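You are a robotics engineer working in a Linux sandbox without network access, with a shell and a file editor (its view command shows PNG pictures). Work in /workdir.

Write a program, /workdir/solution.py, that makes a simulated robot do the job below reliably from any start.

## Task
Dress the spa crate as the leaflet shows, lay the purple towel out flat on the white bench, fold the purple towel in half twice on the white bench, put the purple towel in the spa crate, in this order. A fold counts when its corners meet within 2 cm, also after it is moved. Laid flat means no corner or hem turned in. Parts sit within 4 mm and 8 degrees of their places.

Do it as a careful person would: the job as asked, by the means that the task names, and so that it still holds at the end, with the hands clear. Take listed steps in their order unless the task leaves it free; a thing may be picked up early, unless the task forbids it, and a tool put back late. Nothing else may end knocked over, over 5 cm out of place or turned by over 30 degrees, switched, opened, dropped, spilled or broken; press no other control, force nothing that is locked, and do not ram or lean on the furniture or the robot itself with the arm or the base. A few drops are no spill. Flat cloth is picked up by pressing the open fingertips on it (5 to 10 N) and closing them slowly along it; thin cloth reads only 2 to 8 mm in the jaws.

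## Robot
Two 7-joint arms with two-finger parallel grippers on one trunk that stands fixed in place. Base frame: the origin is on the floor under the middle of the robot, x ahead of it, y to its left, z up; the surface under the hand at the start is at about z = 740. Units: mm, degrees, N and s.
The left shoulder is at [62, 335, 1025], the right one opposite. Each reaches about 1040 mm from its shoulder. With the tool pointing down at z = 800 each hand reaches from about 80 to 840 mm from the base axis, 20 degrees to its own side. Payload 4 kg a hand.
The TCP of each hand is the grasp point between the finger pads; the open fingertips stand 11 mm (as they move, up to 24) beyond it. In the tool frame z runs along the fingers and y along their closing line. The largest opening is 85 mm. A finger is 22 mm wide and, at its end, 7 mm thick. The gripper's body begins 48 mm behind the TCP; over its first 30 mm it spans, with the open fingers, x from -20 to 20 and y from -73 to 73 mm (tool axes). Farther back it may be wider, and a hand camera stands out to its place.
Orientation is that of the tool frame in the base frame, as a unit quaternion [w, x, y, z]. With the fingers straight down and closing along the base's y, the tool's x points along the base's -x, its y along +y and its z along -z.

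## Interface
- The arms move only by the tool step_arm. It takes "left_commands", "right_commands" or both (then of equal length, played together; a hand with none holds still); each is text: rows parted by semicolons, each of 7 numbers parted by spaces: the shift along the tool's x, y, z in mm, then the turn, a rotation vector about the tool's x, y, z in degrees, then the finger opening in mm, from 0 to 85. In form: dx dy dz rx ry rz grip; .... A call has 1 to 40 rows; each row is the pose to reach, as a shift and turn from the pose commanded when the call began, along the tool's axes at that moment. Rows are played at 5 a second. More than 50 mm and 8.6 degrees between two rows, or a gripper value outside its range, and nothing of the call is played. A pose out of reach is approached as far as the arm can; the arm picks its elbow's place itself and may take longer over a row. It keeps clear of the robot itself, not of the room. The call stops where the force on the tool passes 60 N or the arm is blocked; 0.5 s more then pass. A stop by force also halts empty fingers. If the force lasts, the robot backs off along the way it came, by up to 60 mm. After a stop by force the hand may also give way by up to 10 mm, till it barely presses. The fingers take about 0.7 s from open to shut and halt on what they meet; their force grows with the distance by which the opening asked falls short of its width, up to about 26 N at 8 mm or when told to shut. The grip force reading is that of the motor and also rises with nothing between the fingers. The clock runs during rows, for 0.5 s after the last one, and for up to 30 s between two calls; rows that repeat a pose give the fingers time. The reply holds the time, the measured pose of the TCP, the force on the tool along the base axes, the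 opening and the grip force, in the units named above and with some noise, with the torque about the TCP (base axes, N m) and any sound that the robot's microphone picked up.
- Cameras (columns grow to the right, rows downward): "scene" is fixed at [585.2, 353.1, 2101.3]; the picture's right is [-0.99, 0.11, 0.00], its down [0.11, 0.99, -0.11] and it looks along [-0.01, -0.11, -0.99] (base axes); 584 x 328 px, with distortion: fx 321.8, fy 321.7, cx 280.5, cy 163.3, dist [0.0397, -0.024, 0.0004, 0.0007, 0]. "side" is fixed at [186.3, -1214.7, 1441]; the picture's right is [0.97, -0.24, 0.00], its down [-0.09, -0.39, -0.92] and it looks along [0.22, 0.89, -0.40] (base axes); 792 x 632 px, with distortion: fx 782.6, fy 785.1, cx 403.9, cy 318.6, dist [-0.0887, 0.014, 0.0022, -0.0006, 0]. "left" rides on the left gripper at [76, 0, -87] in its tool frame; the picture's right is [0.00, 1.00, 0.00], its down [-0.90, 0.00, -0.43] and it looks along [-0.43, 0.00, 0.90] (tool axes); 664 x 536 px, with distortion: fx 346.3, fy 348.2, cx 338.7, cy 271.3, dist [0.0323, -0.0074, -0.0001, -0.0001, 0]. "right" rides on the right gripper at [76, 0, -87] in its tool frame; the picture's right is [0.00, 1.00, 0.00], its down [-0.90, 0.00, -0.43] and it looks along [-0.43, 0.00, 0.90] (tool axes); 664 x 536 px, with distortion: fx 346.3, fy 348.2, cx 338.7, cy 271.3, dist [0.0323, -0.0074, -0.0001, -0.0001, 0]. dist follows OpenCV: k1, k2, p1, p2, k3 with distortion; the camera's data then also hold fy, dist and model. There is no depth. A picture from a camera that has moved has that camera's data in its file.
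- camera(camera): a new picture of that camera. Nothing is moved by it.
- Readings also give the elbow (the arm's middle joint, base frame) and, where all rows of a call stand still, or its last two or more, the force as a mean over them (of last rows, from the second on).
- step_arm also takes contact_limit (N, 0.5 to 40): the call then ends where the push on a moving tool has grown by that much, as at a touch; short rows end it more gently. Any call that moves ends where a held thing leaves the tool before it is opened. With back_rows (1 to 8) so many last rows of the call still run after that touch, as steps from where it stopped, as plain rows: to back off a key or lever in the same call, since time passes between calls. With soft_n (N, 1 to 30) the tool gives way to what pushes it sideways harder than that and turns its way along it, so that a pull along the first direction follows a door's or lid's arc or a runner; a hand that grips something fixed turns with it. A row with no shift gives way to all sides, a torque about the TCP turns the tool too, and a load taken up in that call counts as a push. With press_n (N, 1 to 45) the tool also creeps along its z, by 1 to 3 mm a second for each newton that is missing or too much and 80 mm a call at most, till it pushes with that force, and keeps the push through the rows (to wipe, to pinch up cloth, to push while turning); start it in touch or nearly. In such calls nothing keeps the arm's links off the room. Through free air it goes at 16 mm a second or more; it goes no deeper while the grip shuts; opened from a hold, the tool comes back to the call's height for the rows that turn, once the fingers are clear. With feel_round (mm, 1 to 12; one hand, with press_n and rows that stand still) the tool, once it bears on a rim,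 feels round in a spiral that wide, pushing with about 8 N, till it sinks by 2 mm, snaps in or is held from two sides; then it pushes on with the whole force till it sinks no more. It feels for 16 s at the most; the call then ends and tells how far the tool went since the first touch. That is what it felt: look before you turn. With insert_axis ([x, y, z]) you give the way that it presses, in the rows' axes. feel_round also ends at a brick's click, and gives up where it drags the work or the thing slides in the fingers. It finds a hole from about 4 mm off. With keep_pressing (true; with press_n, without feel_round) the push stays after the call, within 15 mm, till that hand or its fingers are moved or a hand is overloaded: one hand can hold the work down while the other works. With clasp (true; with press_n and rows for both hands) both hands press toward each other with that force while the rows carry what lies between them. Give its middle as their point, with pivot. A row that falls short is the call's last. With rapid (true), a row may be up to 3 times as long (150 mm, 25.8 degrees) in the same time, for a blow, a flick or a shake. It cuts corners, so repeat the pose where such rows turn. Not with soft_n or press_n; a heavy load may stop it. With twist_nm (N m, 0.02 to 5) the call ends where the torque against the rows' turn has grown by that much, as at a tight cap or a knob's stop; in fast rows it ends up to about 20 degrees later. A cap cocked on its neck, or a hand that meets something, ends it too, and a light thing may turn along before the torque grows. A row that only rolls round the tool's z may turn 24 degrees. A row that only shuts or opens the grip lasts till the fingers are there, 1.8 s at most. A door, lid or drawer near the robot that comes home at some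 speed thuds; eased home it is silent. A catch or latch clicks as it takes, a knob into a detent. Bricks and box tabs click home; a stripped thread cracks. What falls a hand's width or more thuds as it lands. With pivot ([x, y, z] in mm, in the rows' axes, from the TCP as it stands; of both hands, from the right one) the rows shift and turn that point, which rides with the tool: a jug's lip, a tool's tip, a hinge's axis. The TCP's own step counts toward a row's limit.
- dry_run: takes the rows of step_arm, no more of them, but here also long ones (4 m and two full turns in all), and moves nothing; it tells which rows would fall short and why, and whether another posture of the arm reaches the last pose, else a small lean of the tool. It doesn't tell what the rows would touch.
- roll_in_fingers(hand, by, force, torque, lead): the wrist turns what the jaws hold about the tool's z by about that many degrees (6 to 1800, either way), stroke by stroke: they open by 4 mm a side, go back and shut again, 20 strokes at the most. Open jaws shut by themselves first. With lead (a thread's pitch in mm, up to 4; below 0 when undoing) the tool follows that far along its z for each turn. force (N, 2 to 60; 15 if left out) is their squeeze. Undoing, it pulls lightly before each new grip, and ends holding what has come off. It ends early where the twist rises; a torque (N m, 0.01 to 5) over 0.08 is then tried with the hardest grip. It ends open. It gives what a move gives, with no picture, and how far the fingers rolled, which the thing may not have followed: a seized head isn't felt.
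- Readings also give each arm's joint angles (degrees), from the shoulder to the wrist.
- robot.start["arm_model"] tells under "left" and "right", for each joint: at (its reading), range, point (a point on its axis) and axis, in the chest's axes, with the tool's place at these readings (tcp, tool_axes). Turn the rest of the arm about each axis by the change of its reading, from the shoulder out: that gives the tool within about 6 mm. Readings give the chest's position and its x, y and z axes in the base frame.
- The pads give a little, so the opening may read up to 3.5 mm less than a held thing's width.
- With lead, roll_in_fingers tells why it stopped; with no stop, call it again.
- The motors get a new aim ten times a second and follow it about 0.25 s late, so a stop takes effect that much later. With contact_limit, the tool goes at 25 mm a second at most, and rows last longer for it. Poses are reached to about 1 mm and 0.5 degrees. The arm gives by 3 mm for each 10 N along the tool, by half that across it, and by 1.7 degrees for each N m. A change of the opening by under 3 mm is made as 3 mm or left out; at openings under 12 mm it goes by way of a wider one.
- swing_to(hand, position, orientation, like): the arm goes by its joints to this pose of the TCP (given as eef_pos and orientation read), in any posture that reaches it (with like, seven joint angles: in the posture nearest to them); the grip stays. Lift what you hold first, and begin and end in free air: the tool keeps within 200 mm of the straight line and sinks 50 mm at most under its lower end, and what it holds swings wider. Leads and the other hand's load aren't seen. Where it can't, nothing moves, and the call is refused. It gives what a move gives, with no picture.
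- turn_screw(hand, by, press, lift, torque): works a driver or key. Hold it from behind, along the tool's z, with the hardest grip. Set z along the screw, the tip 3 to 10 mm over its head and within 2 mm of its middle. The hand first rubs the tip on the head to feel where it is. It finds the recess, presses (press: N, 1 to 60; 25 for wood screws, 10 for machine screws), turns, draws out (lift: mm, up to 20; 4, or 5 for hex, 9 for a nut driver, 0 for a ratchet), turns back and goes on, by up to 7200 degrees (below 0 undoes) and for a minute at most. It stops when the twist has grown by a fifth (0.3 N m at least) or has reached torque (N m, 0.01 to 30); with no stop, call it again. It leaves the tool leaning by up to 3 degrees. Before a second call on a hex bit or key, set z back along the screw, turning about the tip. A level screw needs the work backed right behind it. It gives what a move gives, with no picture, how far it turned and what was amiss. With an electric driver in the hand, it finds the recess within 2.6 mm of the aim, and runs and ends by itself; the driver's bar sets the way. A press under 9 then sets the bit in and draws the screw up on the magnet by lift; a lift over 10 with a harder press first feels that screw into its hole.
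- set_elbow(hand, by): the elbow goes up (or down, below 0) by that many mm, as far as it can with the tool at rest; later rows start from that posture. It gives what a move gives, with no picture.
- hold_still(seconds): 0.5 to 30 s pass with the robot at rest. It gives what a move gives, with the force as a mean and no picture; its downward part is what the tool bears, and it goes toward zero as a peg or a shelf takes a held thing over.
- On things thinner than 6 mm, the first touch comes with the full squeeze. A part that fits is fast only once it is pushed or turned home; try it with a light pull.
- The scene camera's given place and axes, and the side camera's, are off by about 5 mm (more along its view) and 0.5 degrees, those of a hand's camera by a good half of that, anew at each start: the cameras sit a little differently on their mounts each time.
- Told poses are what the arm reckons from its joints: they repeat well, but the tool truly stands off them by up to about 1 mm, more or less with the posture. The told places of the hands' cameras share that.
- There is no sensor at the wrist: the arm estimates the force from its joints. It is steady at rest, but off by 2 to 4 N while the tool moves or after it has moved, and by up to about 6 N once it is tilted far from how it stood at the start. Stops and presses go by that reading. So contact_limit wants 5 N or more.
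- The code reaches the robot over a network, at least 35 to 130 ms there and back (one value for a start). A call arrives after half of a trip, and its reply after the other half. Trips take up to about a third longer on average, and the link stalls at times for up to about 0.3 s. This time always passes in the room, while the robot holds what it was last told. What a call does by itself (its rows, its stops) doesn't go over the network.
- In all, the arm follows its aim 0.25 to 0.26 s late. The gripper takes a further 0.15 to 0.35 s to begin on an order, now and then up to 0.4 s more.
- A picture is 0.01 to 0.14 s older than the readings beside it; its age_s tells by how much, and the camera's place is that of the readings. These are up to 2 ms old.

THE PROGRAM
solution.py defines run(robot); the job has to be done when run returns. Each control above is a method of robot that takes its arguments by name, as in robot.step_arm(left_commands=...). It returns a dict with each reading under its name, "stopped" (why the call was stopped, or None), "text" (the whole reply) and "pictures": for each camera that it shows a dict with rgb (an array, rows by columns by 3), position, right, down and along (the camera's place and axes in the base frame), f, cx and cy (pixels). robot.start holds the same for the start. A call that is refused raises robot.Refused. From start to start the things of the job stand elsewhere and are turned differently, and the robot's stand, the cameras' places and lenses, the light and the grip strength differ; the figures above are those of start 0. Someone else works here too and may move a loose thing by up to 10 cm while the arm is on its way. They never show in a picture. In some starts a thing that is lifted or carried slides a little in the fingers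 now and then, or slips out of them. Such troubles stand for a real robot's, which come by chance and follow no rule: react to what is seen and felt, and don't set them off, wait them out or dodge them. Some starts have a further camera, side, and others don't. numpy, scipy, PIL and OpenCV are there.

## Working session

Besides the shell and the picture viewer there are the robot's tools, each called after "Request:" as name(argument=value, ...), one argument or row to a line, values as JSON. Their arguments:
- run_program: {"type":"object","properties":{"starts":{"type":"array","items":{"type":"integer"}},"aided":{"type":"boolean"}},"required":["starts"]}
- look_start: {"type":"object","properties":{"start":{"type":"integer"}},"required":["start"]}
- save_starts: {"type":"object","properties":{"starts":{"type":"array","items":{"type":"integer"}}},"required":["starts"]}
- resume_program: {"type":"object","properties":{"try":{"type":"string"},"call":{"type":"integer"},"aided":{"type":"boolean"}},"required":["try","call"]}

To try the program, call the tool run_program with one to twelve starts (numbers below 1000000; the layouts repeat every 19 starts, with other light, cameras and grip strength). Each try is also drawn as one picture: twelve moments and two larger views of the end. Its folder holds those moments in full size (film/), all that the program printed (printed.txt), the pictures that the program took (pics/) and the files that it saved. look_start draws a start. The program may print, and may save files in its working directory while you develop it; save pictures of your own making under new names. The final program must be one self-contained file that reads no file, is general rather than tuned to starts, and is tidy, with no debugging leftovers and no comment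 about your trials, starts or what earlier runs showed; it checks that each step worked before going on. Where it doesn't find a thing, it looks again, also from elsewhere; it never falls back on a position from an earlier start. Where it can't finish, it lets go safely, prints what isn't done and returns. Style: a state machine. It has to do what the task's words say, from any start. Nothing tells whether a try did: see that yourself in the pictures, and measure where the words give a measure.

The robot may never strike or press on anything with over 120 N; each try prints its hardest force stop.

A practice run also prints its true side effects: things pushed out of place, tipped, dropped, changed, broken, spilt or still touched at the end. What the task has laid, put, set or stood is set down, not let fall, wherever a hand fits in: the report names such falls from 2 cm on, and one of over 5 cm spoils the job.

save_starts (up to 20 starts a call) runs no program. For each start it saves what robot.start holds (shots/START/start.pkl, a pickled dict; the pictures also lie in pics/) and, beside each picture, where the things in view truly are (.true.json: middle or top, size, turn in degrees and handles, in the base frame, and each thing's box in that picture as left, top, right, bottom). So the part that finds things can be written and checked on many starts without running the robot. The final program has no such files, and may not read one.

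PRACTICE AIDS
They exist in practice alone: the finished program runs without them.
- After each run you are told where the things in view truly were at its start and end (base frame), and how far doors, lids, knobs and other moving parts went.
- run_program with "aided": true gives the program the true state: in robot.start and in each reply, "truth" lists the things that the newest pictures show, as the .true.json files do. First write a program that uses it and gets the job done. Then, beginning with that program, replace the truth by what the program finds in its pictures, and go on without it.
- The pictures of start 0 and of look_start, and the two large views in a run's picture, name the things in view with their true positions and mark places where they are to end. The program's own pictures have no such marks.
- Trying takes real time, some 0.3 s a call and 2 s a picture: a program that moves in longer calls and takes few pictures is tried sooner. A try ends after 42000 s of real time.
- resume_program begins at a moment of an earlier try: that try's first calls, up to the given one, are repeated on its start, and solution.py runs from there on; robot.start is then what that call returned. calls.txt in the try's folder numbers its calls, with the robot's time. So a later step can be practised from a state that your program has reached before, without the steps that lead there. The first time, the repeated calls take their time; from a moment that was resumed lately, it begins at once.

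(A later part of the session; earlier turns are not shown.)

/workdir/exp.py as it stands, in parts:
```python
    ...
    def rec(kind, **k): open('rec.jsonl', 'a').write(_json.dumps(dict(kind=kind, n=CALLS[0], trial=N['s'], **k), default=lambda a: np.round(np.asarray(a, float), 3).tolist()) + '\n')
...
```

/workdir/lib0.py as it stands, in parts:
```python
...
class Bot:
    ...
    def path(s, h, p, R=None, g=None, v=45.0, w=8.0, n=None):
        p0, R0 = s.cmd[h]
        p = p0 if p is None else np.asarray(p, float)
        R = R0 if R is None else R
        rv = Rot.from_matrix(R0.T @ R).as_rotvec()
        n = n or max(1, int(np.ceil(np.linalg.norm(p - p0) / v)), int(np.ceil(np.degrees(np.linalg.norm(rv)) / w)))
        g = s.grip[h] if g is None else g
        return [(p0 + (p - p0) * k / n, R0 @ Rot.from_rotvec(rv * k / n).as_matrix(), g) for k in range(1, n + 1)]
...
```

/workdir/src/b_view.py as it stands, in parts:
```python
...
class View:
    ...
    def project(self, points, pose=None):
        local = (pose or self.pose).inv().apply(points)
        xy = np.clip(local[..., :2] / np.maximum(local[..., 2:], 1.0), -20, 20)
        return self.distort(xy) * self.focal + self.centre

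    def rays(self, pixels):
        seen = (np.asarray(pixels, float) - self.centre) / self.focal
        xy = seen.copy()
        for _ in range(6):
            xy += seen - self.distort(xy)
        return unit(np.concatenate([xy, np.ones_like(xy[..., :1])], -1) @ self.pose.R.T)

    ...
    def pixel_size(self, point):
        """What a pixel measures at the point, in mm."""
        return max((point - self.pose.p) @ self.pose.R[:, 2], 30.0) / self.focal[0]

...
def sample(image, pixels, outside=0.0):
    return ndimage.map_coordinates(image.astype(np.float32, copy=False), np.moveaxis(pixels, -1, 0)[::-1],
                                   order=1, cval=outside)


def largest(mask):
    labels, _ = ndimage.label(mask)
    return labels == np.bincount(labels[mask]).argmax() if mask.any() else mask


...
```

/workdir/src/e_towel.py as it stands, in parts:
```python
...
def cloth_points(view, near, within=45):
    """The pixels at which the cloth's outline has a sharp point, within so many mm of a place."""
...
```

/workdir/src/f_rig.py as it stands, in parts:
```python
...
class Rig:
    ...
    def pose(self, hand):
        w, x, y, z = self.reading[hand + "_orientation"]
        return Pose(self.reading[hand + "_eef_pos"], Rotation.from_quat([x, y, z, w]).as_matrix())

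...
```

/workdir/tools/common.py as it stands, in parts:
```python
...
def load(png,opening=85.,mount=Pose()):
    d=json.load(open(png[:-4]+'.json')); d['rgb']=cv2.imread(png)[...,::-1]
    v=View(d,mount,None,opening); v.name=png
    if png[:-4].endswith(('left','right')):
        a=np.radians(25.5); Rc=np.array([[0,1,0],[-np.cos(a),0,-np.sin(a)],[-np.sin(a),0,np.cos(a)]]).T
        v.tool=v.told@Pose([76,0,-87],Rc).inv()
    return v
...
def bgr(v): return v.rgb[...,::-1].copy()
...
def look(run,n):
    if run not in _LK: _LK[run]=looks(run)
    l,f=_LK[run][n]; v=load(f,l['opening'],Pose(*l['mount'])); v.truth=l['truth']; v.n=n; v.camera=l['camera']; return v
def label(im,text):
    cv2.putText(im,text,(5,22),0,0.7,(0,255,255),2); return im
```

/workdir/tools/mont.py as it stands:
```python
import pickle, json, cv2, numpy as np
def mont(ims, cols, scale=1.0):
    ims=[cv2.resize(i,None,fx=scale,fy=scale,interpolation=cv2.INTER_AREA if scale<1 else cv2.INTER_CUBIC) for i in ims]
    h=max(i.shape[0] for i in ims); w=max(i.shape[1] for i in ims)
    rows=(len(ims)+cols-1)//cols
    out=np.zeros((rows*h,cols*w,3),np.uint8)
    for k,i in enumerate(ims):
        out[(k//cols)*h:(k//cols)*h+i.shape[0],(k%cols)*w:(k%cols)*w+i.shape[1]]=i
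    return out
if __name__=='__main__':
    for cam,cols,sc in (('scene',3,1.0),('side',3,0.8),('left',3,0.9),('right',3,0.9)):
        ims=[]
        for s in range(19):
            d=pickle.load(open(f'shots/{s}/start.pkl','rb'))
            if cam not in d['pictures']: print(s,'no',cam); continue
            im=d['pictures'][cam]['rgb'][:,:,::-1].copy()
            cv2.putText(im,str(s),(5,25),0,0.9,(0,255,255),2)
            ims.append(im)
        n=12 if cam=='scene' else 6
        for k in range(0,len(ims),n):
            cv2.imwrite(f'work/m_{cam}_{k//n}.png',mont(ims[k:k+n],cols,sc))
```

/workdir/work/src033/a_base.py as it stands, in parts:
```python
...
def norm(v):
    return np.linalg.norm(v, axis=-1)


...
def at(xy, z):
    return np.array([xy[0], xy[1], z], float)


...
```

```bash
cd /workdir && sed -n 1,193p src/b_view.py | head -150 && grep -n "def plan_glance" -A22 src/e_plan.py && cat keep/035_start*/rec.jsonl | python3 -c "
import sys,json,collections
R=[json.loads(l) for l in sys.stdin]
print(collections.Counter((r['kind'],r.get('word')) for r in R))"
```

```text
# ---------------------------------------------------------------- pictures

COLOURS = {
    "purple": lambda red, blue: (blue > 0.27) & (red > 0) & (red < blue),
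    "pink": lambda red, blue: (red > 0.14) & (red < 0.6) & (blue > -0.08) & (blue < 0.22),
    "wood": lambda red, blue: (red > 0.08) & (red < 0.6) & (blue < -0.2) & (blue > -0.62),
    "teak": lambda red, blue: (red > 0.185) & (red < 0.6) & (blue < -0.17) & (blue > -0.62),
    "white": lambda red, blue: np.hypot(red, blue) < 0.12,
    "yellow": lambda red, blue: ndimage.binary_dilation((blue < -0.6) & (red > -0.1) & (red < 0.33), iterations=10,
                                                        mask=(blue < -0.27) & (red > -0.1) & (red < -0.36 * blue)),
    "orange": lambda red, blue: (blue < -0.62) & (red > 0.38),
    "red": lambda red, blue: (red > 0.85) & (blue > -0.3) & (blue < 0.6),
    "green": lambda red, blue: (red < -0.25) & (blue < -0.15),
    "blue": lambda red, blue: (red < -0.2) & (blue > 0.15),
}


class View:
    """One picture with its camera; a hand's camera comes with the correction of its mount and the fingers' place."""

    def __init__(self, picture, mount=Pose(), tool=None, opening=85.0, white=None):
        self.rgb = np.ascontiguousarray(picture["rgb"], np.uint8)
        axes = np.array([picture["right"], picture["down"], picture["along"]], float).T
        self.told = Pose(picture["position"], Rotation.from_matrix(axes).as_matrix())
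        self.pose = self.told @ mount
        self.tool, self.opening = tool, opening
        self.focal = np.array([picture["f"], picture.get("fy", picture["f"])], float)
        self.centre = np.array([picture["cx"], picture["cy"]], float)
        self.dist = np.array(picture.get("dist", np.zeros(5)), float)
        self.size = np.array(self.rgb.shape[1::-1])
        self.white = white or self.bench_tint()

    def distort(self, xy):
        k1, k2, p1, p2, k3 = self.dist
        x, y = xy[..., 0], xy[..., 1]
        r2 = np.minimum(x * x + y * y, 3.0)
        gain = 1 + r2 * (k1 + r2 * (k2 + r2 * k3))
        return np.stack([x * gain + 2 * p1 * x * y + p2 * (r2 + 2 * x * x),
                         y * gain + p1 * (r2 + 2 * y * y) + 2 * p2 * x * y], -1)

    def project(self, points, pose=None):
        local = (pose or self.pose).inv().apply(points)
        xy = np.clip(local[..., :2] / np.maximum(local[..., 2:], 1.0), -20, 20)
        return self.distort(xy) * self.focal + self.centre

    def rays(self, pixels):
        seen = (np.asarray(pixels, float) - self.centre) / self.focal
        xy = seen.copy()
        for _ in range(6):
            xy += seen - self.distort(xy)
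        return unit(np.concatenate([xy, np.ones_like(xy[..., :1])], -1) @ self.pose.R.T)

    def on_plane(self, pixels, z):
        rays = self.rays(pixels)
        return self.pose.p + rays * ((z - self.pose.p[2]) / np.minimum(rays[..., 2], -1e-3))[..., None]

    def pixel_size(self, point):
        """What a pixel measures at the point, in mm."""
        return max((point - self.pose.p) @ self.pose.R[:, 2], 30.0) / self.focal[0]

    def cover(self, points, margin=0):
        """The pixels that the convex hull of the points covers."""
        canvas = np.zeros(self.rgb.shape[:2], np.uint8)
        hull = cv2.convexHull(np.round(self.project(points)).astype(np.int32))
        cv2.fillConvexPoly(canvas, hull, 1)
        if margin >= 1:
            cv2.polylines(canvas, [hull], True, 1, int(2 * margin))
        return canvas > 0

    @cached_property
    def hidden(self):
        """The pixels that the camera's own fingers take, and the picture's border."""
        mask = np.ones(self.rgb.shape[:2], bool)
        mask[3:-3, 3:-3] = False
        tip, half = tip_reach(self.opening), self.opening / 2
        for side in (1, -1) if self.tool else ():
            finger = box_corners((-12, half, tip - 40), (12, half + 14, tip + 1))
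            links = np.vstack([box_corners((-18, half - 1, tip - 52), (18, half + 26, tip - 38)),
                               box_corners((-21, 8, -85), (21, 70, -78))])
            for points in (finger, links):
                mask |= self.cover(self.tool.apply(points * [1, side, 1]), 3)
        return mask

    def raw_tones(self):
        """Redness and blueness (log ratios to green) and log brightness."""
        level = np.log(cv2.GaussianBlur(self.rgb.astype(np.float32), (0, 0), 0.7) + 4)
        return level[..., 0] - level[..., 1], level[..., 2] - level[..., 1], level[..., 1]

    def bench_tint(self):
        """What this camera makes of white, from a picture that shows much of the bench."""
        red, blue, light = self.raw_tones()
        bench = self.cover(lattice((220, 700), (-380, 760), BENCH_Z)) & ~self.hidden
        bench &= light > np.percentile(light[bench], 90) - 0.22
        return np.median(red[bench]), np.median(blue[bench])

    @cached_property
    def tones(self):
        """The raw tones, set against the white bench."""
        red, blue, light = self.raw_tones()
        pale = (np.hypot(red - self.white[0], blue - self.white[1]) < 0.11) & (self.rgb[..., 1] > 110)
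        white = (np.median(red[pale]), np.median(blue[pale])) if pale.mean() > 0.05 else self.white
        return {"red": red - white[0], "blue": blue - white[1], "light": light}

    def mask(self, colour):
        return COLOURS[colour](self.tones["red"], self.tones["blue"]) & (self.rgb.max(-1) > 14)

    def steps(self, pixels, normals, reach, covered, tones=None):
        """Looks along each normal for the steepest step (a rise of the tone named): where it is, if there is one."""
        steps = np.arange(-reach - 2, reach + 2.1, 0.5)
        probes = pixels[:, None] + steps[:, None] * normals[:, None]
        probes = probes + np.array([-1.5, 0, 1.5])[:, None, None, None] * (normals[:, ::-1] * [1, -1])[:, None]

        def profile(image, order=1):
            return ndimage.gaussian_filter1d(sample(image, probes).mean(0), 1.3, order=order) * 2

        if tones is None:
            slope = norm(np.dstack([profile(self.rgb[..., k]) for k in range(3)])) / (profile(self.rgb[..., 1], 0) + 60)
        else:
            slope = sum(profile(self.tones[tone]) * (tones == tone)[:, None] for tone in set(tones))
        peak = slope[:, 3:-3].argmax(1) + 3
        before, top, after = (slope[np.arange(len(peak)), peak + k] for k in (-1, 0, 1))
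        offset = steps[peak] + 0.25 * (before - after) / np.minimum(before - 2 * top + after, -1e-6)
        found = pixels + offset[:, None] * normals
        good = (top > 0.025) & (top >= before) & (top >= after)
        return found, good & (sample(covered, pixels, 1) < 0.1) & (sample(covered, found, 1) < 0.1)


def sample(image, pixels, outside=0.0):
    return ndimage.map_coordinates(image.astype(np.float32, copy=False), np.moveaxis(pixels, -1, 0)[::-1],
                                   order=1, cval=outside)


def largest(mask):
    labels, _ = ndimage.label(mask)
    return labels == np.bincount(labels[mask]).argmax() if mask.any() else mask


class Grid:
    """A top view of part of the bench: rows run along x, columns along y."""

    def __init__(self, low, high, cell):
        self.low, self.cell = np.array(low, float), cell
        self.xy = np.stack(np.meshgrid(*[np.arange(a, b, cell) for a, b in zip(low, high)], indexing="ij"), -1)

    def draw(self, view, image, z, outside=0.0):
        return sample(image, view.project(np.dstack([self.xy, np.full(self.xy.shape[:2], z)])), outside)

    def index(self, xy):
265:def plan_glance(arm, scene, target, toward, slant, near):
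266-    """A pose that shows the target from close by, looking toward that bearing, and as low as allowed: at that slant at most."""
267-    less, aside, roll, dip = np.array(list(product((0, 7, 14, 22), (-10, 0, 10), np.arange(0.0, 360, 15), (8, 23, 38)))).T
268-    sights = tool_axes(toward + aside, slant - less)
269-    axes = sights @ turn(UP, roll) @ turn((0, 1, 0), dip)
270-    tools = Pose(target - 215 * sights[..., 2] - axes @ CAMERA_PLACE, axes)
271-    floor = Solid.span(Pose(), (0, -1000, 0), (1000, 1000, BENCH_Z + 45))
272-    merit = 2 * np.minimum(arm.ease(tools), 18) + 5 * np.minimum(clearance(tools, 85, [floor, *scene.solids()]), 20)
273-    merit -= less + 0.5 * np.abs(aside) + 0.15 * angle_between(axes[..., 2], -UP) + 0.04 * angle_between(axes[..., 0], near.R[:, 0])
274-    return tools[merit.argmax()]
Counter({('inspect', 'bench'): 27, ('inspect', 'laid'): 17, ('inspect', 'pulled'): 17, ('inspect', 'bench-v'): 12, ('inspect', 'crate-v'): 5})
```

```bash
cd /workdir && cat tools/sl.py; for s in 428 431 432; do echo == $s; grep -v "^ *$" keep/035_start$s/printed.txt | cut -c1-150 | grep -n -A9 "STATE bench max 1[0-4] \|STATE bench max [0-9] " | head -40; done
```

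```text
exec(open('/workdir/tools/common.py').read())
ims=[]
for d in sorted(glob.glob('/workdir/runs/034_start*')):
    for l in open(d+'/rec.jsonl'):
        try: r=json.loads(l)
        except: continue
        if r['kind']!='slant': continue
        v=look(os.path.basename(d),r['n']); k=np.array(r['k']); px=v.project(k); c=px.mean(0).astype(int)
        im=bgr(v); S=3; W=65
        im=cv2.copyMakeBorder(im,100,100,100,100,0); im=im[c[1]+100-W:c[1]+100+W,c[0]+100-W:c[0]+100+W]
        im=(np.clip(im/ np.percentile(im,80),0,1)**0.7*255).astype(np.uint8)
        im=cv2.resize(im,None,fx=S,fy=S,interpolation=cv2.INTER_CUBIC)
        for p,col in zip(px,[(0,0,255),(0,255,0),(255,255,0),(0,255,255)]):
            q=((p-c+W+0.5)*S).astype(int); cv2.circle(im,tuple(map(int,q)),3,col,-1)
        ims.append(label(im,d[-3:]+' #%d'%r['n']))
cv2.imwrite('/workdir/work/a.png',mont(ims[:24],6,0.8))
== 428
== 431
== 432
```

```bash
cd /workdir && ls keep/035_start428 runs | head -30; for s in 428 431 432; do echo == $s; grep -n "STATE bench" -A7 runs/035_start$s/printed.txt | cut -c1-170 | head -36; done
```

```text
keep/035_start428:
calls.txt
film
film.png
log.txt
looks.json
pics
printed.txt
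rec.jsonl
solution.py

runs:
003_start0
004_start0
004_start1
004_start2
004_start3
005_start0
005_start10
005_start13
005_start15
005_start3
005_start5
005_start6
005_start8
007_start11
007_start14
007_start3
007_start5
008_start0
== 428
== 431
== 432
```

```bash
cd /workdir && for s in 428 431 432; do echo == $s; grep -n "STATE bench" -A6 keep/035_start$s/log.txt | cut -c1-150 | head -30; done
```

```text
== 428
66:  STATE bench max 38 0,0,8 -1,5,15 -30,-18,22 -11,-3,44
67-start_over #201 t=424 real=1356  
68-  see #206 a0.277 box [165. 217.] doubt inf [] T 562,541,44 546,523,22 571,551,15 566,552,8 open 0.27 top 44
69-hang #206 t=430 real=1361  
70-  pinch #211 ['l [459. 538.] c1@88 lean 0/0 m-0'] [4.3]
71-catch #213 t=447 real=1423  
72-    lowest #217 [553. 409. 944.] err [-38.  22. -29.]
--
139:  STATE bench max 13 0,0,3 -0,-7,11 1,-7,17 -6,4,22
140-  see #431 a0.274 box [155. 215.] PACK 13  -7,+0 -7,+1 +4,-7 z [ 3. 11. 17. 22.]
141-stow #431 t=996 real=3218  
142-  pinch #438 ['l [520. 530.] c1@70 lean 0/28 m-3'] [10.3]
143-  release #439 [('l', array([521., 537., 753.]), 10.3, array([-2.,  2.,  8.]))]
144-start_over #441 t=1016 real=3300  
145-  see #445 a0.272 box [156. 213.] doubt inf [] T 551,593,3 554,593,13 558,589,16 573,586,18 open 0.26 top 43
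== 431
60:  STATE bench max 11 0,0,3 4,-7,7 8,-3,16 -3,-1,23
61-  see #183 a0.268 box [146. 221.] PACK 11  -6,+5 -2,+8 -1,-3 z [ 3.  7. 16. 23.]
62-stow #183 t=401 real=1195  
63-  pinch #190 ['l [547. 579.] c1@69 lean 0/22 m-7'] [10.4]
64-  release #191 [('l', array([547., 587., 751.]), 10.4, array([1., 0., 7.]))]
65-start_over #193 t=421 real=1276  
66-  see #197 a0.263 box [148. 223.] doubt inf [] T 595,631,8 598,624,22 581,617,3 588,630,3 open 0.26 top 41
--
151:  STATE bench max 11 0,0,3 2,-8,9 3,-1,14 -3,1,22
152-  see #442 a0.274 box [153. 217.] PACK 11  -8,+2 -1,+3 +1,-3 z [ 3.  9. 14. 22.]
153-stow #442 t=1006 real=3182  
154-  pinch #449 ['l [549. 556.] c3@71 lean 0/28 m-5'] [12.5]
155-    crate [452] err [-0.7  0. ] share 47/47
156-  release #453 [('l', array([371.,  80., 764.]), 11.3, array([ 2., -0.,  9.]))]
157-square_up #455 t=1042 real=3369  
== 432
141:  STATE bench max 11 0,0,3 3,-8,8 9,-6,12 0,-10,22
142-  see #413 a0.268 box [149. 221.] PACK 11  -8,+4 -5,+10 -10,+1 z [ 3.  8. 12. 22.]
143-stow #413 t=984 real=2935  
144-  pinch #420 ['l [544. 568.] c0@64 lean 0/22 m-5'] [11.2]
145-  release #421 [('l', array([544., 576., 752.]), 11.2, array([-1.,  0.,  9.]))]
146-start_over #423 t=1007 real=3031  
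147-  see #428 a0.258 box [150. 214.] doubt inf [] T 584,618,16 580,627,3 581,617,3 589,608,3 open 0.25 top 46
--
223:  STATE bench max 19 0,0,3 2,1,9 2,-9,17 -15,-8,20
224-  STATE vheld max 11 0,0,3 5,-3,8 7,-4,25 -4,-2,20
225-    vpush -28,-21 lean 0 [0. 2. 0.]
226-    layers #630 f2 try0 TRUE +5,-2 +9,-6 -6,-2 max 16 z [ 3  8 17 20] undererr -3,-2 toperr -1,-0 proud +15,+3 true +15,+2
227:  STATE bench-v max 16 0,0,3 5,-2,8 9,-6,17 -6,-2,20
228-  see #640 a0.260 box [146. 221.] PACK 16  -1,+5 -4,+10 -3,-6 z [ 3.  8. 17. 20.]
229-stow #640 t=1511 real=4388  
230-  pinch #647 ['l [524. 558.] c1@63 lean -5/28 m-4'] [12.4]
231-    crate [650] err [0.5 1.1] share 39/42
232-  release #651 [('l', array([609.,  46., 760.]), 11.5, array([-3.,  2.,  5.]))]
233-square_up #653 t=1547 real=4507  
```

```bash
cd /workdir && cat > tools/ins.py <<'EOF'
exec(open('/workdir/tools/common.py').read())
def states(pattern='035_start*'):
    out=[]
    for d in sorted(glob.glob('/workdir/keep/'+pattern)):
        for l in open(d+'/rec.jsonl'):
            try: r=json.loads(l)
            except: continue
            if r['kind']!='inspect': continue
            r['run']=os.path.basename(d); r['k']=np.array(r['k']); r['outs']=np.array(r['outs']); r['top']=np.array(r['top'])
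            k=r['k']; r['gap']=max(norm((a-b)[:2]) for a in k for b in k); out.append(r)
    return out
def views(r):
    V=[look(r['run'],n) for n in r['ns']]
    for v in V: v.white=tuple(r['white'])
    return V
def zoom(v,r,pts=(),S=3,W=55):
    k=r['k']; px=v.project(k); c=px.mean(0).astype(int)
    im=bgr(v); im=cv2.copyMakeBorder(im,100,100,100,100,0); im=im[c[1]+100-W:c[1]+100+W,c[0]+100-W:c[0]+100+W]
    im=(np.clip(im/ np.percentile(im,85),0,1)**0.7*255).astype(np.uint8)
    im=cv2.resize(im,None,fx=S,fy=S,interpolation=cv2.INTER_CUBIC)
    for p,col in zip(px,[(0,0,255),(0,255,0),(255,255,0),(0,255,255)]):
        q=((p-c+W+0.5)*S).astype(int); cv2.circle(im,tuple(map(int,q)),3,col,-1)
    for p in pts:
        q=((p-c+W+0.5)*S).astype(int); cv2.circle(im,tuple(map(int,q)),7,(255,255,255),1)
    return im
EOF
cat > tools/i1.py <<'EOF'
exec(open('/workdir/tools/ins.py').read())
S=states(); ims=[]
for i in map(int,sys.argv[1:]):
    r=S[i]; V=views(r); ways=['top']+list(r['ways'])
    for v,w in zip(V,ways):
        if w in ('top',0,45,90): ims.append(label(zoom(v,r,cloth_points(v,r['k'].mean(0))),'%d %s %s %.0f'%(i,r['word'],w,r['gap'])))
cv2.imwrite('/workdir/work/a.png',mont(ims,4,1.0))
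EOF
python3 -c "
exec(open('/workdir/tools/ins.py').read())
S=states()
print(' '.join('%d:%s%.0f'%(i,r['word'][0]+r['word'][-1],r['gap']) for i,r in enumerate(S)))"; python3 tools/i1.py 0 2 3 9 11
```

```text
0:bh26 1:bv17 2:ld31 3:pd31 4:bh8 5:ld17 6:pd17 7:cv26 8:bh18 9:bv15 10:ld22 11:pd22 12:bh16 13:bv13 14:ld22 15:cv18 16:pd21 17:bh15 18:ld13 19:pd14 20:bh9 21:ld10 22:pd14 23:bh9 24:ld23 25:pd22 26:cv21 27:bh13 28:ld17 29:pd16 30:bh16 31:bv14 32:ld25 33:pd17 34:cv18 35:bh22 36:bv23 37:ld21 38:pd22 39:bh27 40:bv36 41:bh20 42:bv25 43:bh9 44:ld8 45:pd5 46:bh15 47:bh29 48:bv28 49:bh14 50:ld26 51:pd14 52:bh38 53:bh13 54:bh9 55:ld24 56:pd19 57:bh11 58:bh11 59:ld19 60:cv32 61:pd25 62:bh11 63:bh19 64:bv16 65:ld22 66:pd17 67:bh15 68:bv14 69:ld24 70:pd28 71:bh23 72:bv17 73:bh11 74:ld12 75:pd13 76:bh34 77:bv32
```

View /workdir/work/a.png

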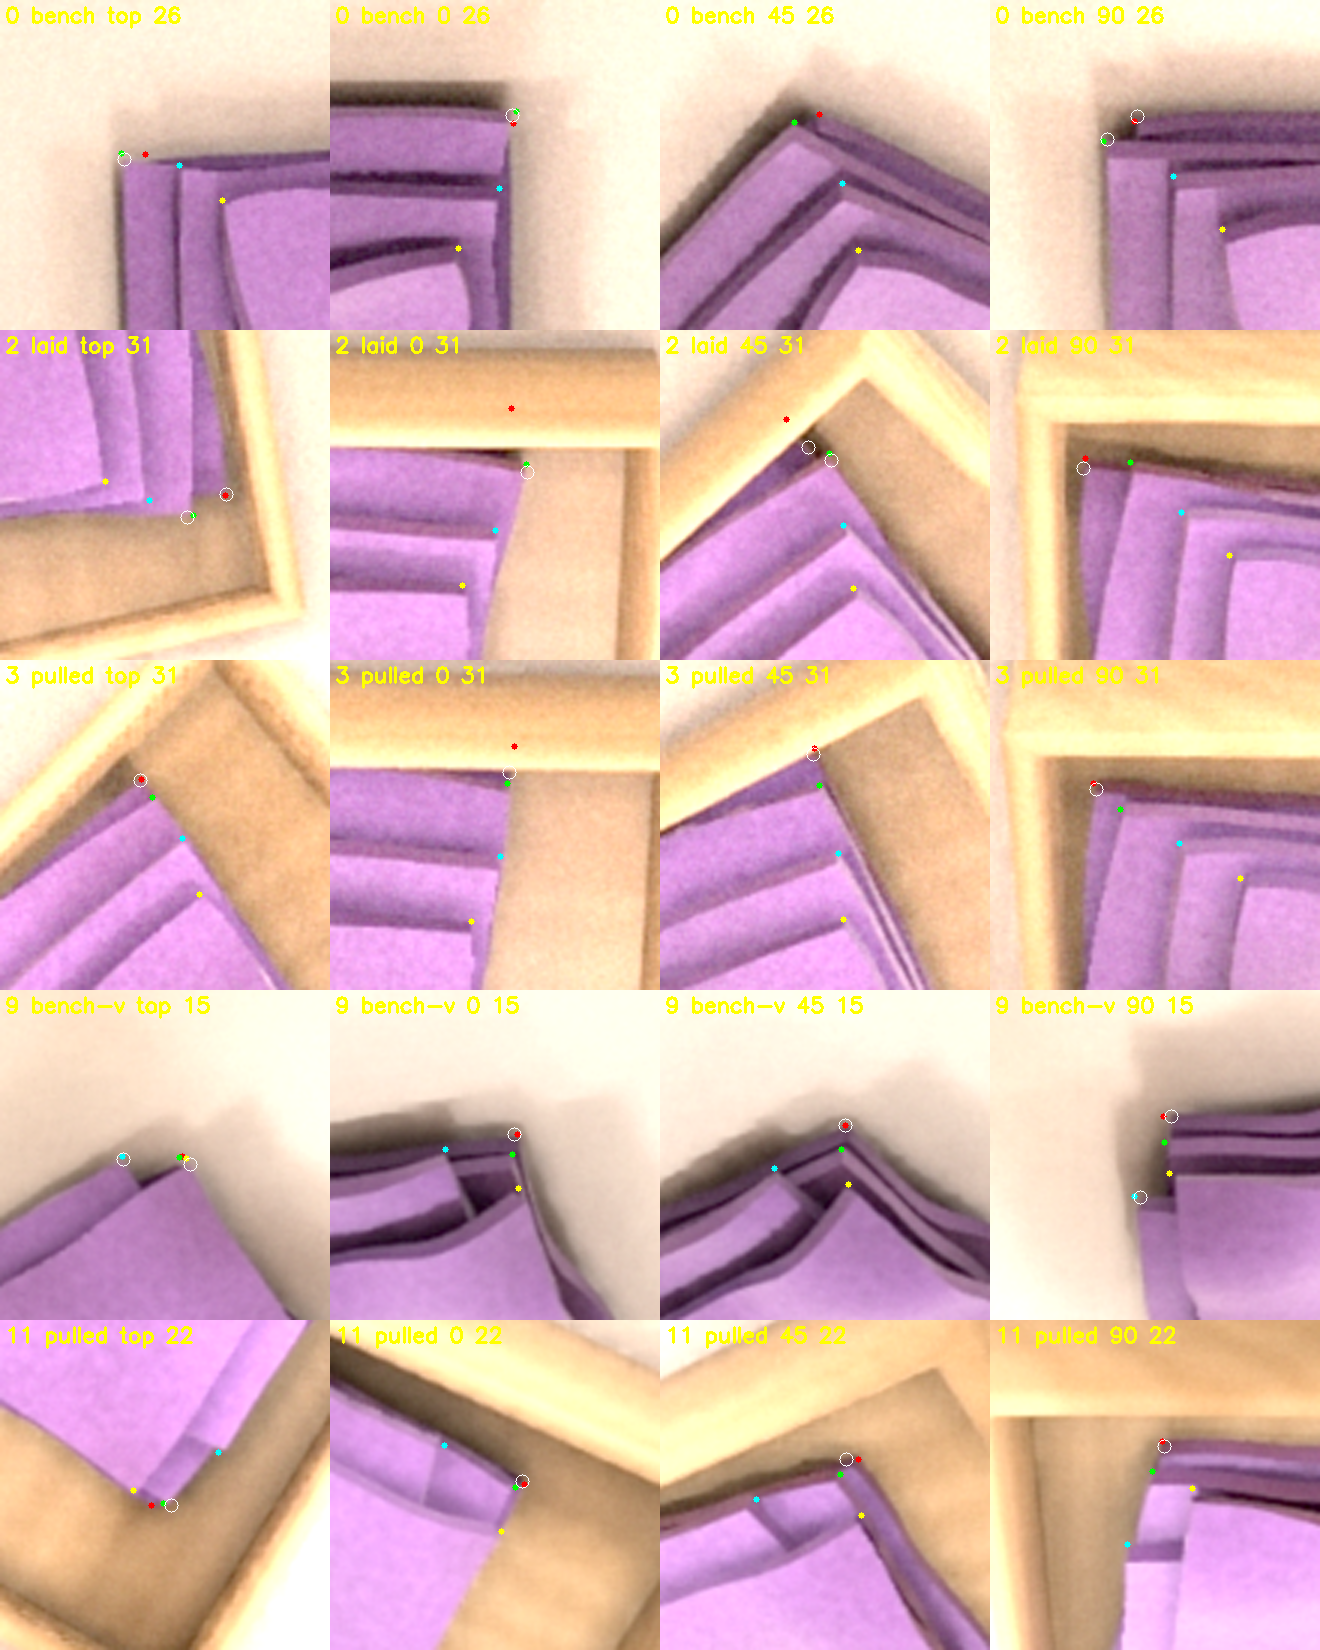

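```bash
cd /workdir && cat > tools/i2.py <<'EOF'
exec(open('/workdir/tools/ins.py').read())
S=states(); D=[]
for r in S:
    V=views(r); d=dict(r); z0=740+r['floor']; d['views']=[]
    for v,w in zip(V,['top']+list(r['ways'])):
        near=at(r['top'],z0+10); px=cloth_points(v,near,50)
        mask=largest(ndimage.binary_opening(v.mask('purple')))
        rim=max(cv2.findContours(mask.astype(np.uint8),cv2.RETR_EXTERNAL,cv2.CHAIN_APPROX_NONE)[0],key=len)[:,0].astype(float)
        rim=rim[(norm(rim-v.project(near))*v.pixel_size(near)<70)&(sample(ndimage.binary_dilation(v.hidden,iterations=3),rim)<0.5)]
        d['views'].append(dict(way=w,eye=v.pose.p,rays=v.rays(px) if len(px) else np.zeros((0,3)),rim=v.rays(rim)))
    D.append(d)
pickle.dump(D,open('/workdir/work/ins.pkl','wb'))
EOF
time python3 tools/i2.py
cat > tools/i3.py <<'EOF'
exec(open('/workdir/tools/common.py').read())
D=pickle.load(open('/workdir/work/ins.pkl','rb'))
def plane(v,rays,z): return v['eye']+rays*((z-v['eye'][2])/rays[:,2])[:,None]
for i,d in enumerate(D):
    z0=740+d['floor']; o=d['k'][3]; L=lambda p:(p-o)@d['outs'].T
    s='%2d %s %2.0f true '%(i,d['word'][0]+d['word'][-1],d['gap'])+' '.join('%+3.0f,%+3.0f'%tuple(L(k)) for k in d['k'][:3])+' z%2.0f'%(d['k'][3][2]-z0)
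    s+=' T%+3.0f,%+3.0f'%tuple(L(d['top']))+(' P%+3.0f,%+3.0f'%tuple(d['proud']) if d['proud'] else ' P  None ')
    for v in d['views']:
        if v['way'] in ('top',0,45,90):
            p=L(plane(v,v['rays'],z0+(12 if v['way']=='top' else 3)))
            s+=' |'+' '.join('%+.0f,%+.0f'%tuple(q) for q in p)
    print(s)
EOF
python3 tools/i3.py
```

```text
 0 bh 26 true +18,+11 +24,+12 +10, +8 z23 T -2, +1 P+25, +8 |+23,+10 |-23,-39 +19,+11 | |+17,+11 +23,+4
 1 bv 17 true  +8, +4 +17, +2  +5, +3 z22 T -2, +0 P+17, -0 |+17,+1 |+14,+2 |+7,+4 +15,-0 |+8,+4 +16,-1
 2 ld 31 true +29,+10 +20,+13  +9, +7 z22 T -0, +1 P+29, +9 |+18,+13 +28,+9 |+15,+13 |+16,+10 +21,+9 |+30,+7
 3 pd 31 true +30, +9 +24, +7 +12, +6 z21 T -1, +1 P+31, +4 |+29,+7 |+24,+8 |+29,+8 |+29,+7
 4 bh  8 true  +5, +6  +1, +5  +5, +2 z22 T -2, +0 P +7, +3 |+5,+4 |+6,+4 |+5,+5 |+5,+5
 5 ld 17 true -16, +7 -10, +7  -1, +3 z16 T +1, +2 P +0, +5 |-10,+8 +0,+2 |-16,+8 -7,+3 |-14,+5 -6,-2 |-11,+3 -2,-3 -18,+6
 6 pd 17 true -14,+10  -8, +8  +1, +3 z17 T +1, +3 P +2, +6 |-8,+8 +1,+3 |-55,+5 -13,+9 -5,+2 |-53,-3 -15,+9 -10,+6 -4,-1 |-9,+5 -1,-3 -16,+10
 7 cv 26 true -26, +5  -6, +6  +0, +0 z22 T +1, -0 P +0, +3 |+2,+0 -7,+7 |-13,+7 |-0,-40 +1,-44 -25,+6 -11,+3 |-24,+5 -9,-1 -1,-17 -28,+5
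 8 bh 18 true  +7, +8  +3, +4 +11,-10 z28 T -3, +1 P+12, +6 |+6,+6 +12,-12 |+7,+6 |+6,+7 |+5,+8 +11,-23
 9 bv 15 true  +1, -0  +1, -1  +7,-14 z18 T -2, +0 P +8, -0 |-2,+0 +6,-14 |+1,-1 |+1,-0 |-1,-0 +6,-25
10 ld 22 true  +6, -2  +6, -3 +15,-16 z14 T +0, +1 P+12, -2 |+0,+1 +7,-3 +17,-18 |-9,+2 +6,-3 +11,-18 |+8,-24 -25,-7 -17,-6 +6,-3 |-24,-7 -41,-15 -15,-7 +7,-5 +16,-28
11 pd 22 true  +6, +1  +8, -1 +13,-18 z14 T +1, -1 P+12, -0 |+10,-2 |+6,+0 |+7,-1 |+5,-0
12 bh 16 true +14, +3 +16, +2 +14, -2 z24 T -1, -1 P+17, +2 |+15,+2 |+13,+2 |+12,+3 |+12,+3 +16,-8
13 bv 13 true  +9, -0 +12, -2 +12, -3 z24 T -2, -1 P+11, +1 |+11,-3 |-20,+3 +8,-1 |+8,-0 +8,-1 |+8,-1 +12,-11
14 ld 22 true  +4,-22 +12, -5 +10, -4 z35 T +2, -0 P+10, -2 |+2,+0 +14,-5 |-32,-1 +11,-6 |+11,-8 |+14,-10 -10,-22 +7,-10
15 cv 18 true  -3,-18  +9, -6  +8, -4 z29 T+11, -3 P +2, +1 |+0,+2 +11,-3 |-28,+1 +1,-3 +11,-7 |-64,-22 +9,-7 |-8,-34 +4,-9
16 pd 21 true +10, -8 +19, -8 +15, -5 z20 T +1, -0 P+18, -1 |+16,-5 +1,+0 |-10,+2 +9,-4 +16,-9 |-8,-8 +17,-12 |-1,-18 +18,-14
17 bh 15 true  -3, +4  +0, -5  +8, -6 z23 T -2, -0 P +8, +3 |+8,-6 |-4,+3 +0,-6 |+1,-14 -4,+3 |-4,+3 -1,-10 +7,-19
18 ld 13 true  +7, -5  +4,-10 +10, -8 z21 T +2, -0 P +9, -1 |+2,-0 +12,-8 |-14,+3 +6,-5 |+7,-7 |+7,-8 +11,-21 -39,-17
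19 pd 14 true  +7, -6  +6,-12  +9,-11 z20 T +1, +0 P+10, -1 |+1,+1 +7,-6 +12,-13 |-13,+2 +7,-7 |+6,-16 +7,-6 |+7,-9 -40,-21
20 bh  9 true  +5, +2  +8, -1  +9, +3 z20 T -1, -0 P+10, +5 |+10,+4 |+7,+3 |+6,+4 |+6,+4 +11,-6
21 ld 10 true  -7, +7  -0, +2  -1, +6 z25 T +1, -2 P +3, +7 |+0,+7 |-12,+7 |-36,-2 -9,+6 -1,+0 |+7,-44
22 pd 14 true  +5, +0 +12, -7 +10, -1 z20 T +1, -2 P+11, +1 |+12,-1 |+3,+0 +8,-7 |+10,-12 +5,+1 |+11,-12
23 bh  9 true  -1, +1  +2, -7  +2, -4 z18 T +1, +2 P +4, -1 |+1,+2 |+1,+0 |+0,+1 |-1,+2
24 ld 23 true -16, +9  +0, -7  +0, -4 z15 T +2, +0 P +1, +6 |-14,+8 +2,+0 |-17,+9 -7,+0 |-17,+8 -1,-8 |-22,+2 +10,-60 -39,-5
25 pd 22 true -12, +7  +3, -9  +3, -5 z14 T +1, +1 P +3, +2 |+1,+1 -12,+6 |-3,-6 -14,+6 -9,-0 |-13,+5 -4,-5 +2,-10 |-13,+6 +2,-9
26 cv 21 true -15, +4  +0,-11  +2, -7 z11 T +6, +0 P +2, +1 | |+1,-16 -17,+4 -5,-1 |-15,+3 -2,-3 |-22,-3 +7,-26
27 bh 13 true +10, +1  +7, -7 +11, -6 z21 T -1, +4 P+11, -1 |+11,+1 |+12,+1 |+11,+2 |+11,+1
28 ld 17 true  -1, +1  -2,-10  +9,-13 z35 T +0, -0 P+10, -0 |+0,-0 +11,-14 |-7,+1 -3,-11 +4,-15 |+7,-19 -5,-2 |+1,-9 +8,-29 -18,-8
29 pd 16 true  -1, -1  -3,-11  +8,-14 z33 T +1, +1 P +8, -0 |+11,-15 +2,+1 |-27,-1 -6,-2 +4,-15 |+6,-19 -21,-5 -4,-4 |+8,-22 -18,-6 -12,-12 -2,-6
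30 bh 16 true  +9, +9  +9, +6 +16, -3 z32 T -0, +0 P+16, +7 |+10,+8 +18,-4 |+9,+9 |+9,+9 |+7,+11 +16,-15
31 bv 14 true  +3, +2  +5, -0 +13, -5 z26 T +4, +0 P+13, +1 |+5,+1 +13,-5 |+4,+1 +8,-6 |+6,-12 +3,+2 |+2,+2 +5,-7 +12,-18
32 ld 25 true +19, +7  -6,+13 +10, +2 z20 T -0, +1 P+17,+11 |-6,+14 +19,+7 |-9,+14 +16,+8 +8,-41 |+19,+8 +9,-42 -8,+13 |+18,+8 -9,+12
33 pd 17 true +13, +5  -1,+11 +11, -2 z20 T +0, +0 P+12, +8 |-1,+11 +14,+4 |-6,+12 +13,+5 |+13,+5 +12,-59 +5,-30 |+12,+6
34 cv 18 true +11, +2  -1,+10 +12, -3 z21 T -1, +0 P+12, +7 |-1,+10 +10,+3 |-6,+11 +9,+4 +10,-28 +11,-32 +11,-36 +16,-42 |+6,-14 +7,-24 +10,+5 |+10,+1
35 bh 22 true +19, +5 +21, -2 +20, -8 z23 T -2, +1 P+24, +4 |+19,+5 |+19,+5 |+19,+6 +19,+6 |+18,+6
36 bv 23 true +13, +1 +18, -6 +20,-11 z25 T -0, +0 P+20, +2 |+13,+0 +19,-7 |+14,+1 |+13,+2 |+12,+2 +18,-11
37 ld 21 true  -1, +6  +7, +0 +12,-11 z24 T -1, +6 P+13, +4 |-1,+6 +8,+0 +14,-11 |+6,-41 -3,+8 +5,+1 +10,-11 |-0,+8 +6,+0 +10,-16 +6,-52 |-2,+8 +7,-1 +14,-16
38 pd 22 true  +1, +6  +9, -0 +14,-12 z20 T +0, +6 P+14, +3 |+16,-11 +0,+6 +10,-0 |-1,+8 +6,-0 |+6,-1 -1,+8 |-0,+8 +8,-2 +16,-21
39 bh 27 true  -9, +8  -5,+12  +8,-11 z18 T +2, +1 P +8, +9 |-5,+15 +2,+1 +9,-10 |-8,+15 +3,-10 |+5,-14 -7,+12 |-6,+11 +1,-11 +9,-18
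40 bv 36 true -26,-24  -8, +4  +7,-11 z23 T +1, +2 P +6, +5 |+9,-10 +2,+3 |-8,+8 +3,-11 |+4,-14 -7,+7 |-7,+7 +6,-17
41 bh 20 true  +4,+11  +5,+14 +17, -2 z30 T -2, +0 P+18,+14 |+6,+15 +18,-2 |+1,+16 |+10,-10 +4,+13 |+6,+10 +20,-17
42 bv 25 true -11, -8  +2, +8 +14, -7 z32 T -1, +1 P+14,+11 |+3,+11 +16,-6 |-1,+12 +5,-8 |+7,-15 +0,+10 |+2,+7 +14,-22
43 bh  9 true  -3, +3  +4, -3  +2, -2 z20 T -0, +1 P +4, +3 | |-2,+4 +2,-3 |+3,-4 -2,+5 |-4,+6 +3,-4
44 ld  8 true  -7, +2  -5, +6  -6, +4 z18 T +1, -1 P +0, +3 |+2,-1 -6,+4 |-11,+5 |-6,+1 -6,-14 |-6,+2 +1,-18
45 pd  5 true  -4, +2  -2, +4  -4, +3 z20 T -2, +3 P +2, +2 |-2,+3 |-9,+4 -2,+0 |-3,+3 |-4,+3
46 bh 15 true  -2, +7  +5, +6  +7, -5 z24 T -2, -0 P +8, +6 |+6,+5 |+1,+7 |+2,+4 |-3,+7 +4,+1
47 bh 29 true +21, +9 +17, +9 +28, -7 z34 T -5, +1 P+32,+10 |+21,+8 +30,-9 |+20,+10 |+20,+9 |+20,+8 +31,-34
48 bv 28 true +16, +5 +16, +6 +25,-12 z34 T -5, +2 P+27, +6 |+14,+5 +24,-12 |+15,+5 |+15,+5 |+16,+5 +27,-42
49 bh 14 true  +9,+12  +7, +8 +10, +1 z22 T -2, -1 P+12,+11 |+9,+11 |+9,+12 |+8,+11 |+8,+10
50 ld 26 true -13,+23  -6,+19  +2, +8 z28 T -1, +0 P +3,+22 |-12,+25 -4,+20 +3,+8 |-16,+26 -7,+21 |-16,+23 -7,+19 |-5,+18 +3,-2 -15,+22
51 pd 14 true  +3, +6 +11, +2  +9, -6 z22 T -1, -1 P+13, +5 |+2,+6 +12,+1 |+2,+7 +8,+1 |+7,-0 +3,+8 |+2,+7 +11,-1
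52 bh 38 true +11, +3 +10, +8 -19,-15 z44 T -2, +0 P+14,+14 |+11,+9 |-78,+33 -2,+10 +9,+4 | |+12,-0
53 bh 13 true  +6, -4  +6,-11  +7,-11 z22 T -0, +2 P +7, -2 |-0,+2 +5,-3 |+7,-3 |+6,-3 |+6,-3
54 bh  9 true  +5, +3  +8, +1  +9, +2 z21 T -2, -0 P+11, +3 |+8,+2 |+5,+3 |+4,+4 |+3,+5
55 ld 24 true -13, -8 +11,-11 +11, -3 z37 T -0, -0 P+10, -2 |-0,-0 +12,-4 |-27,-3 +2,-5 +8,-13 |+7,-15 -64,-19 -25,-14 -15,-10 -1,-12 |+13,-25 -44,-29 -24,-36 -10,-36 +7,-16
56 pd 19 true  +6, -4 +15,-11 +14, -5 z21 T +0, -0 P+13, -2 |+0,+0 +15,-6 |+11,-39 -11,-2 +9,-6 |+9,-9 +14,-36 +14,-42 +13,-55 -8,-7 +2,-6 |+15,-23 -48,-25 -8,-21
57 bh 11 true  +3, +1  +7, -6 +11, -3 z23 T -2, -1 P+11, +2 |+10,-4 |+3,-1 |+6,-10 +4,+0 |+3,+0 +11,-14
58 bh 11 true  +3, -1  +5, -9  +6, -2 z22 T -1, +3 P +6, -1 |+6,-3 |+4,-2 |+4,-1 |+4,-1
59 ld 19 true -11,-10  -2,-19  -0,-10 z18 T +2, +1 P +3, +0 |+2,+1 |-14,+1 -3,-9 |+1,-12 -4,-4 |-0,-5
60 cv 32 true -20,-12 -15,-28 -13,-20 z 6 T +2, +1 P +2, +3 |+3,+1 |-2,+1 |+1,-1 |+2,-0
61 pd 25 true -19,-12  -2,-25  -2,-13 z10 T +2, +1 P +2, +2 |+2,+1 |-4,-0 |-1,-2 |+1,-2
62 bh 11 true  +0,+10  +3, +2  +9, +4 z22 T +0, +1 P +9, +8 |+2,+8 +11,+3 |-0,+11 +5,+3 |+5,-3 +1,+10 |-0,+10 +10,-6
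63 bh 19 true +15, +8 +17, +9 +17, -1 z20 T -2, -0 P+19,+11 |+18,+9 |+15,+9 |+15,+9 |+18,+3
64 bv 16 true  +6, +2 +11, +0 +15, -4 z20 T -1, -0 P+15, +3 |+17,-5 |+6,+2 +9,-2 |+9,-4 +6,+2 |+6,+2 +12,-5 +19,-21
65 ld 22 true  -9,+15  +2,+12 +10, +4 z26 T +2, -1 P+14,+12 |-9,+14 +3,+12 +11,+5 |-14,+15 +1,+13 +8,+4 |-11,+12 +1,+12 +4,+3 +8,+1 |+2,+10 +11,-0 -11,+12
66 pd 17 true  +9,+13 +16, +5 +17, +1 z20 T -1, -1 P+19,+10 |+7,+10 +16,+4 |+6,+13 +13,+6 +13,+0 +11,-8 |+13,+3 +7,+11 |+8,+10 +15,+2
67 bh 15 true +12, +1  +9, -9 +15, +1 z25 T -1, -0 P+17, +3 |+16,+2 |+12,+2 |+12,+2 |+11,+3
68 bv 14 true  +8, -2  +7,-12 +13, +1 z19 T -1, +2 P+13, +0 |+13,+0 |+4,+2 +8,-4 |+6,-1 |+8,-3 +13,-12
69 ld 24 true +14,-19 +12,-16 +17, -2 z38 T -2, +4 P+18, -2 |-2,+4 +19,-1 |-25,+5 +4,-0 +16,-20 |+14,-21 -57,-9 -30,-7 |+20,-19 -26,-6 +5,-11
70 pd 28 true +25,-13 +15,-14 +16, -1 z25 T +1, +3 P+23, -1 |+1,+3 +19,-0 +27,-12 |-17,+6 +7,+2 +21,-12 +15,-34 |+25,-17 -45,-8 +13,-9 |+26,-22 +18,-13
71 bh 23 true +16,+15 +19,+13  +5,+16 z25 T -5, +4 P+24,+13 |+19,+11 |+15,+15 |+14,+16 |+15,+15 +19,+8
72 bv 17 true  +5, +7 +13, +5  -4, +6 z25 T -4, +2 P+16, +7 |+12,+5 |+10,+5 |+10,+4 +4,+8 |+4,+8 +12,+2
73 bh 11 true  +1,+10  +6, +1  +8, +8 z21 T -3, +2 P+10, +7 |+8,+8 |+1,+10 |+0,+10 |+1,+9 +8,-1
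74 ld 12 true  +7, -0  +4, -7 +12, -0 z20 T +0, +1 P+13, -2 |+12,+2 |+6,+3 |+8,-1 |+8,-4 +13,-12 -47,-16 -39,-17 -39,-20 -30,-11
75 pd 13 true  +9, -0 +10, -8 +12, -3 z20 T +1, -1 P+13, -1 |+8,+1 +14,-4 |-13,+4 +9,+2 |+10,-1 |+10,-1
76 bh 34 true +26, -0 +21, +7 +33, -7 z24 T -2, -1 P+33, +4 |+22,+5 +28,-3 +34,-10 |+17,+6 +25,-0 |+24,-3 |+27,-5 +34,-29
77 bv 32 true +20, -4 +16, +1 +30,-10 z21 T -2, +0 P+28, -1 |+16,+0 +29,-11 |+10,+0 +19,-5 |+19,-5 |+20,-7 +32,-35
real	0m31.311s
user	0m30.303s
sys	0m0.696s
```

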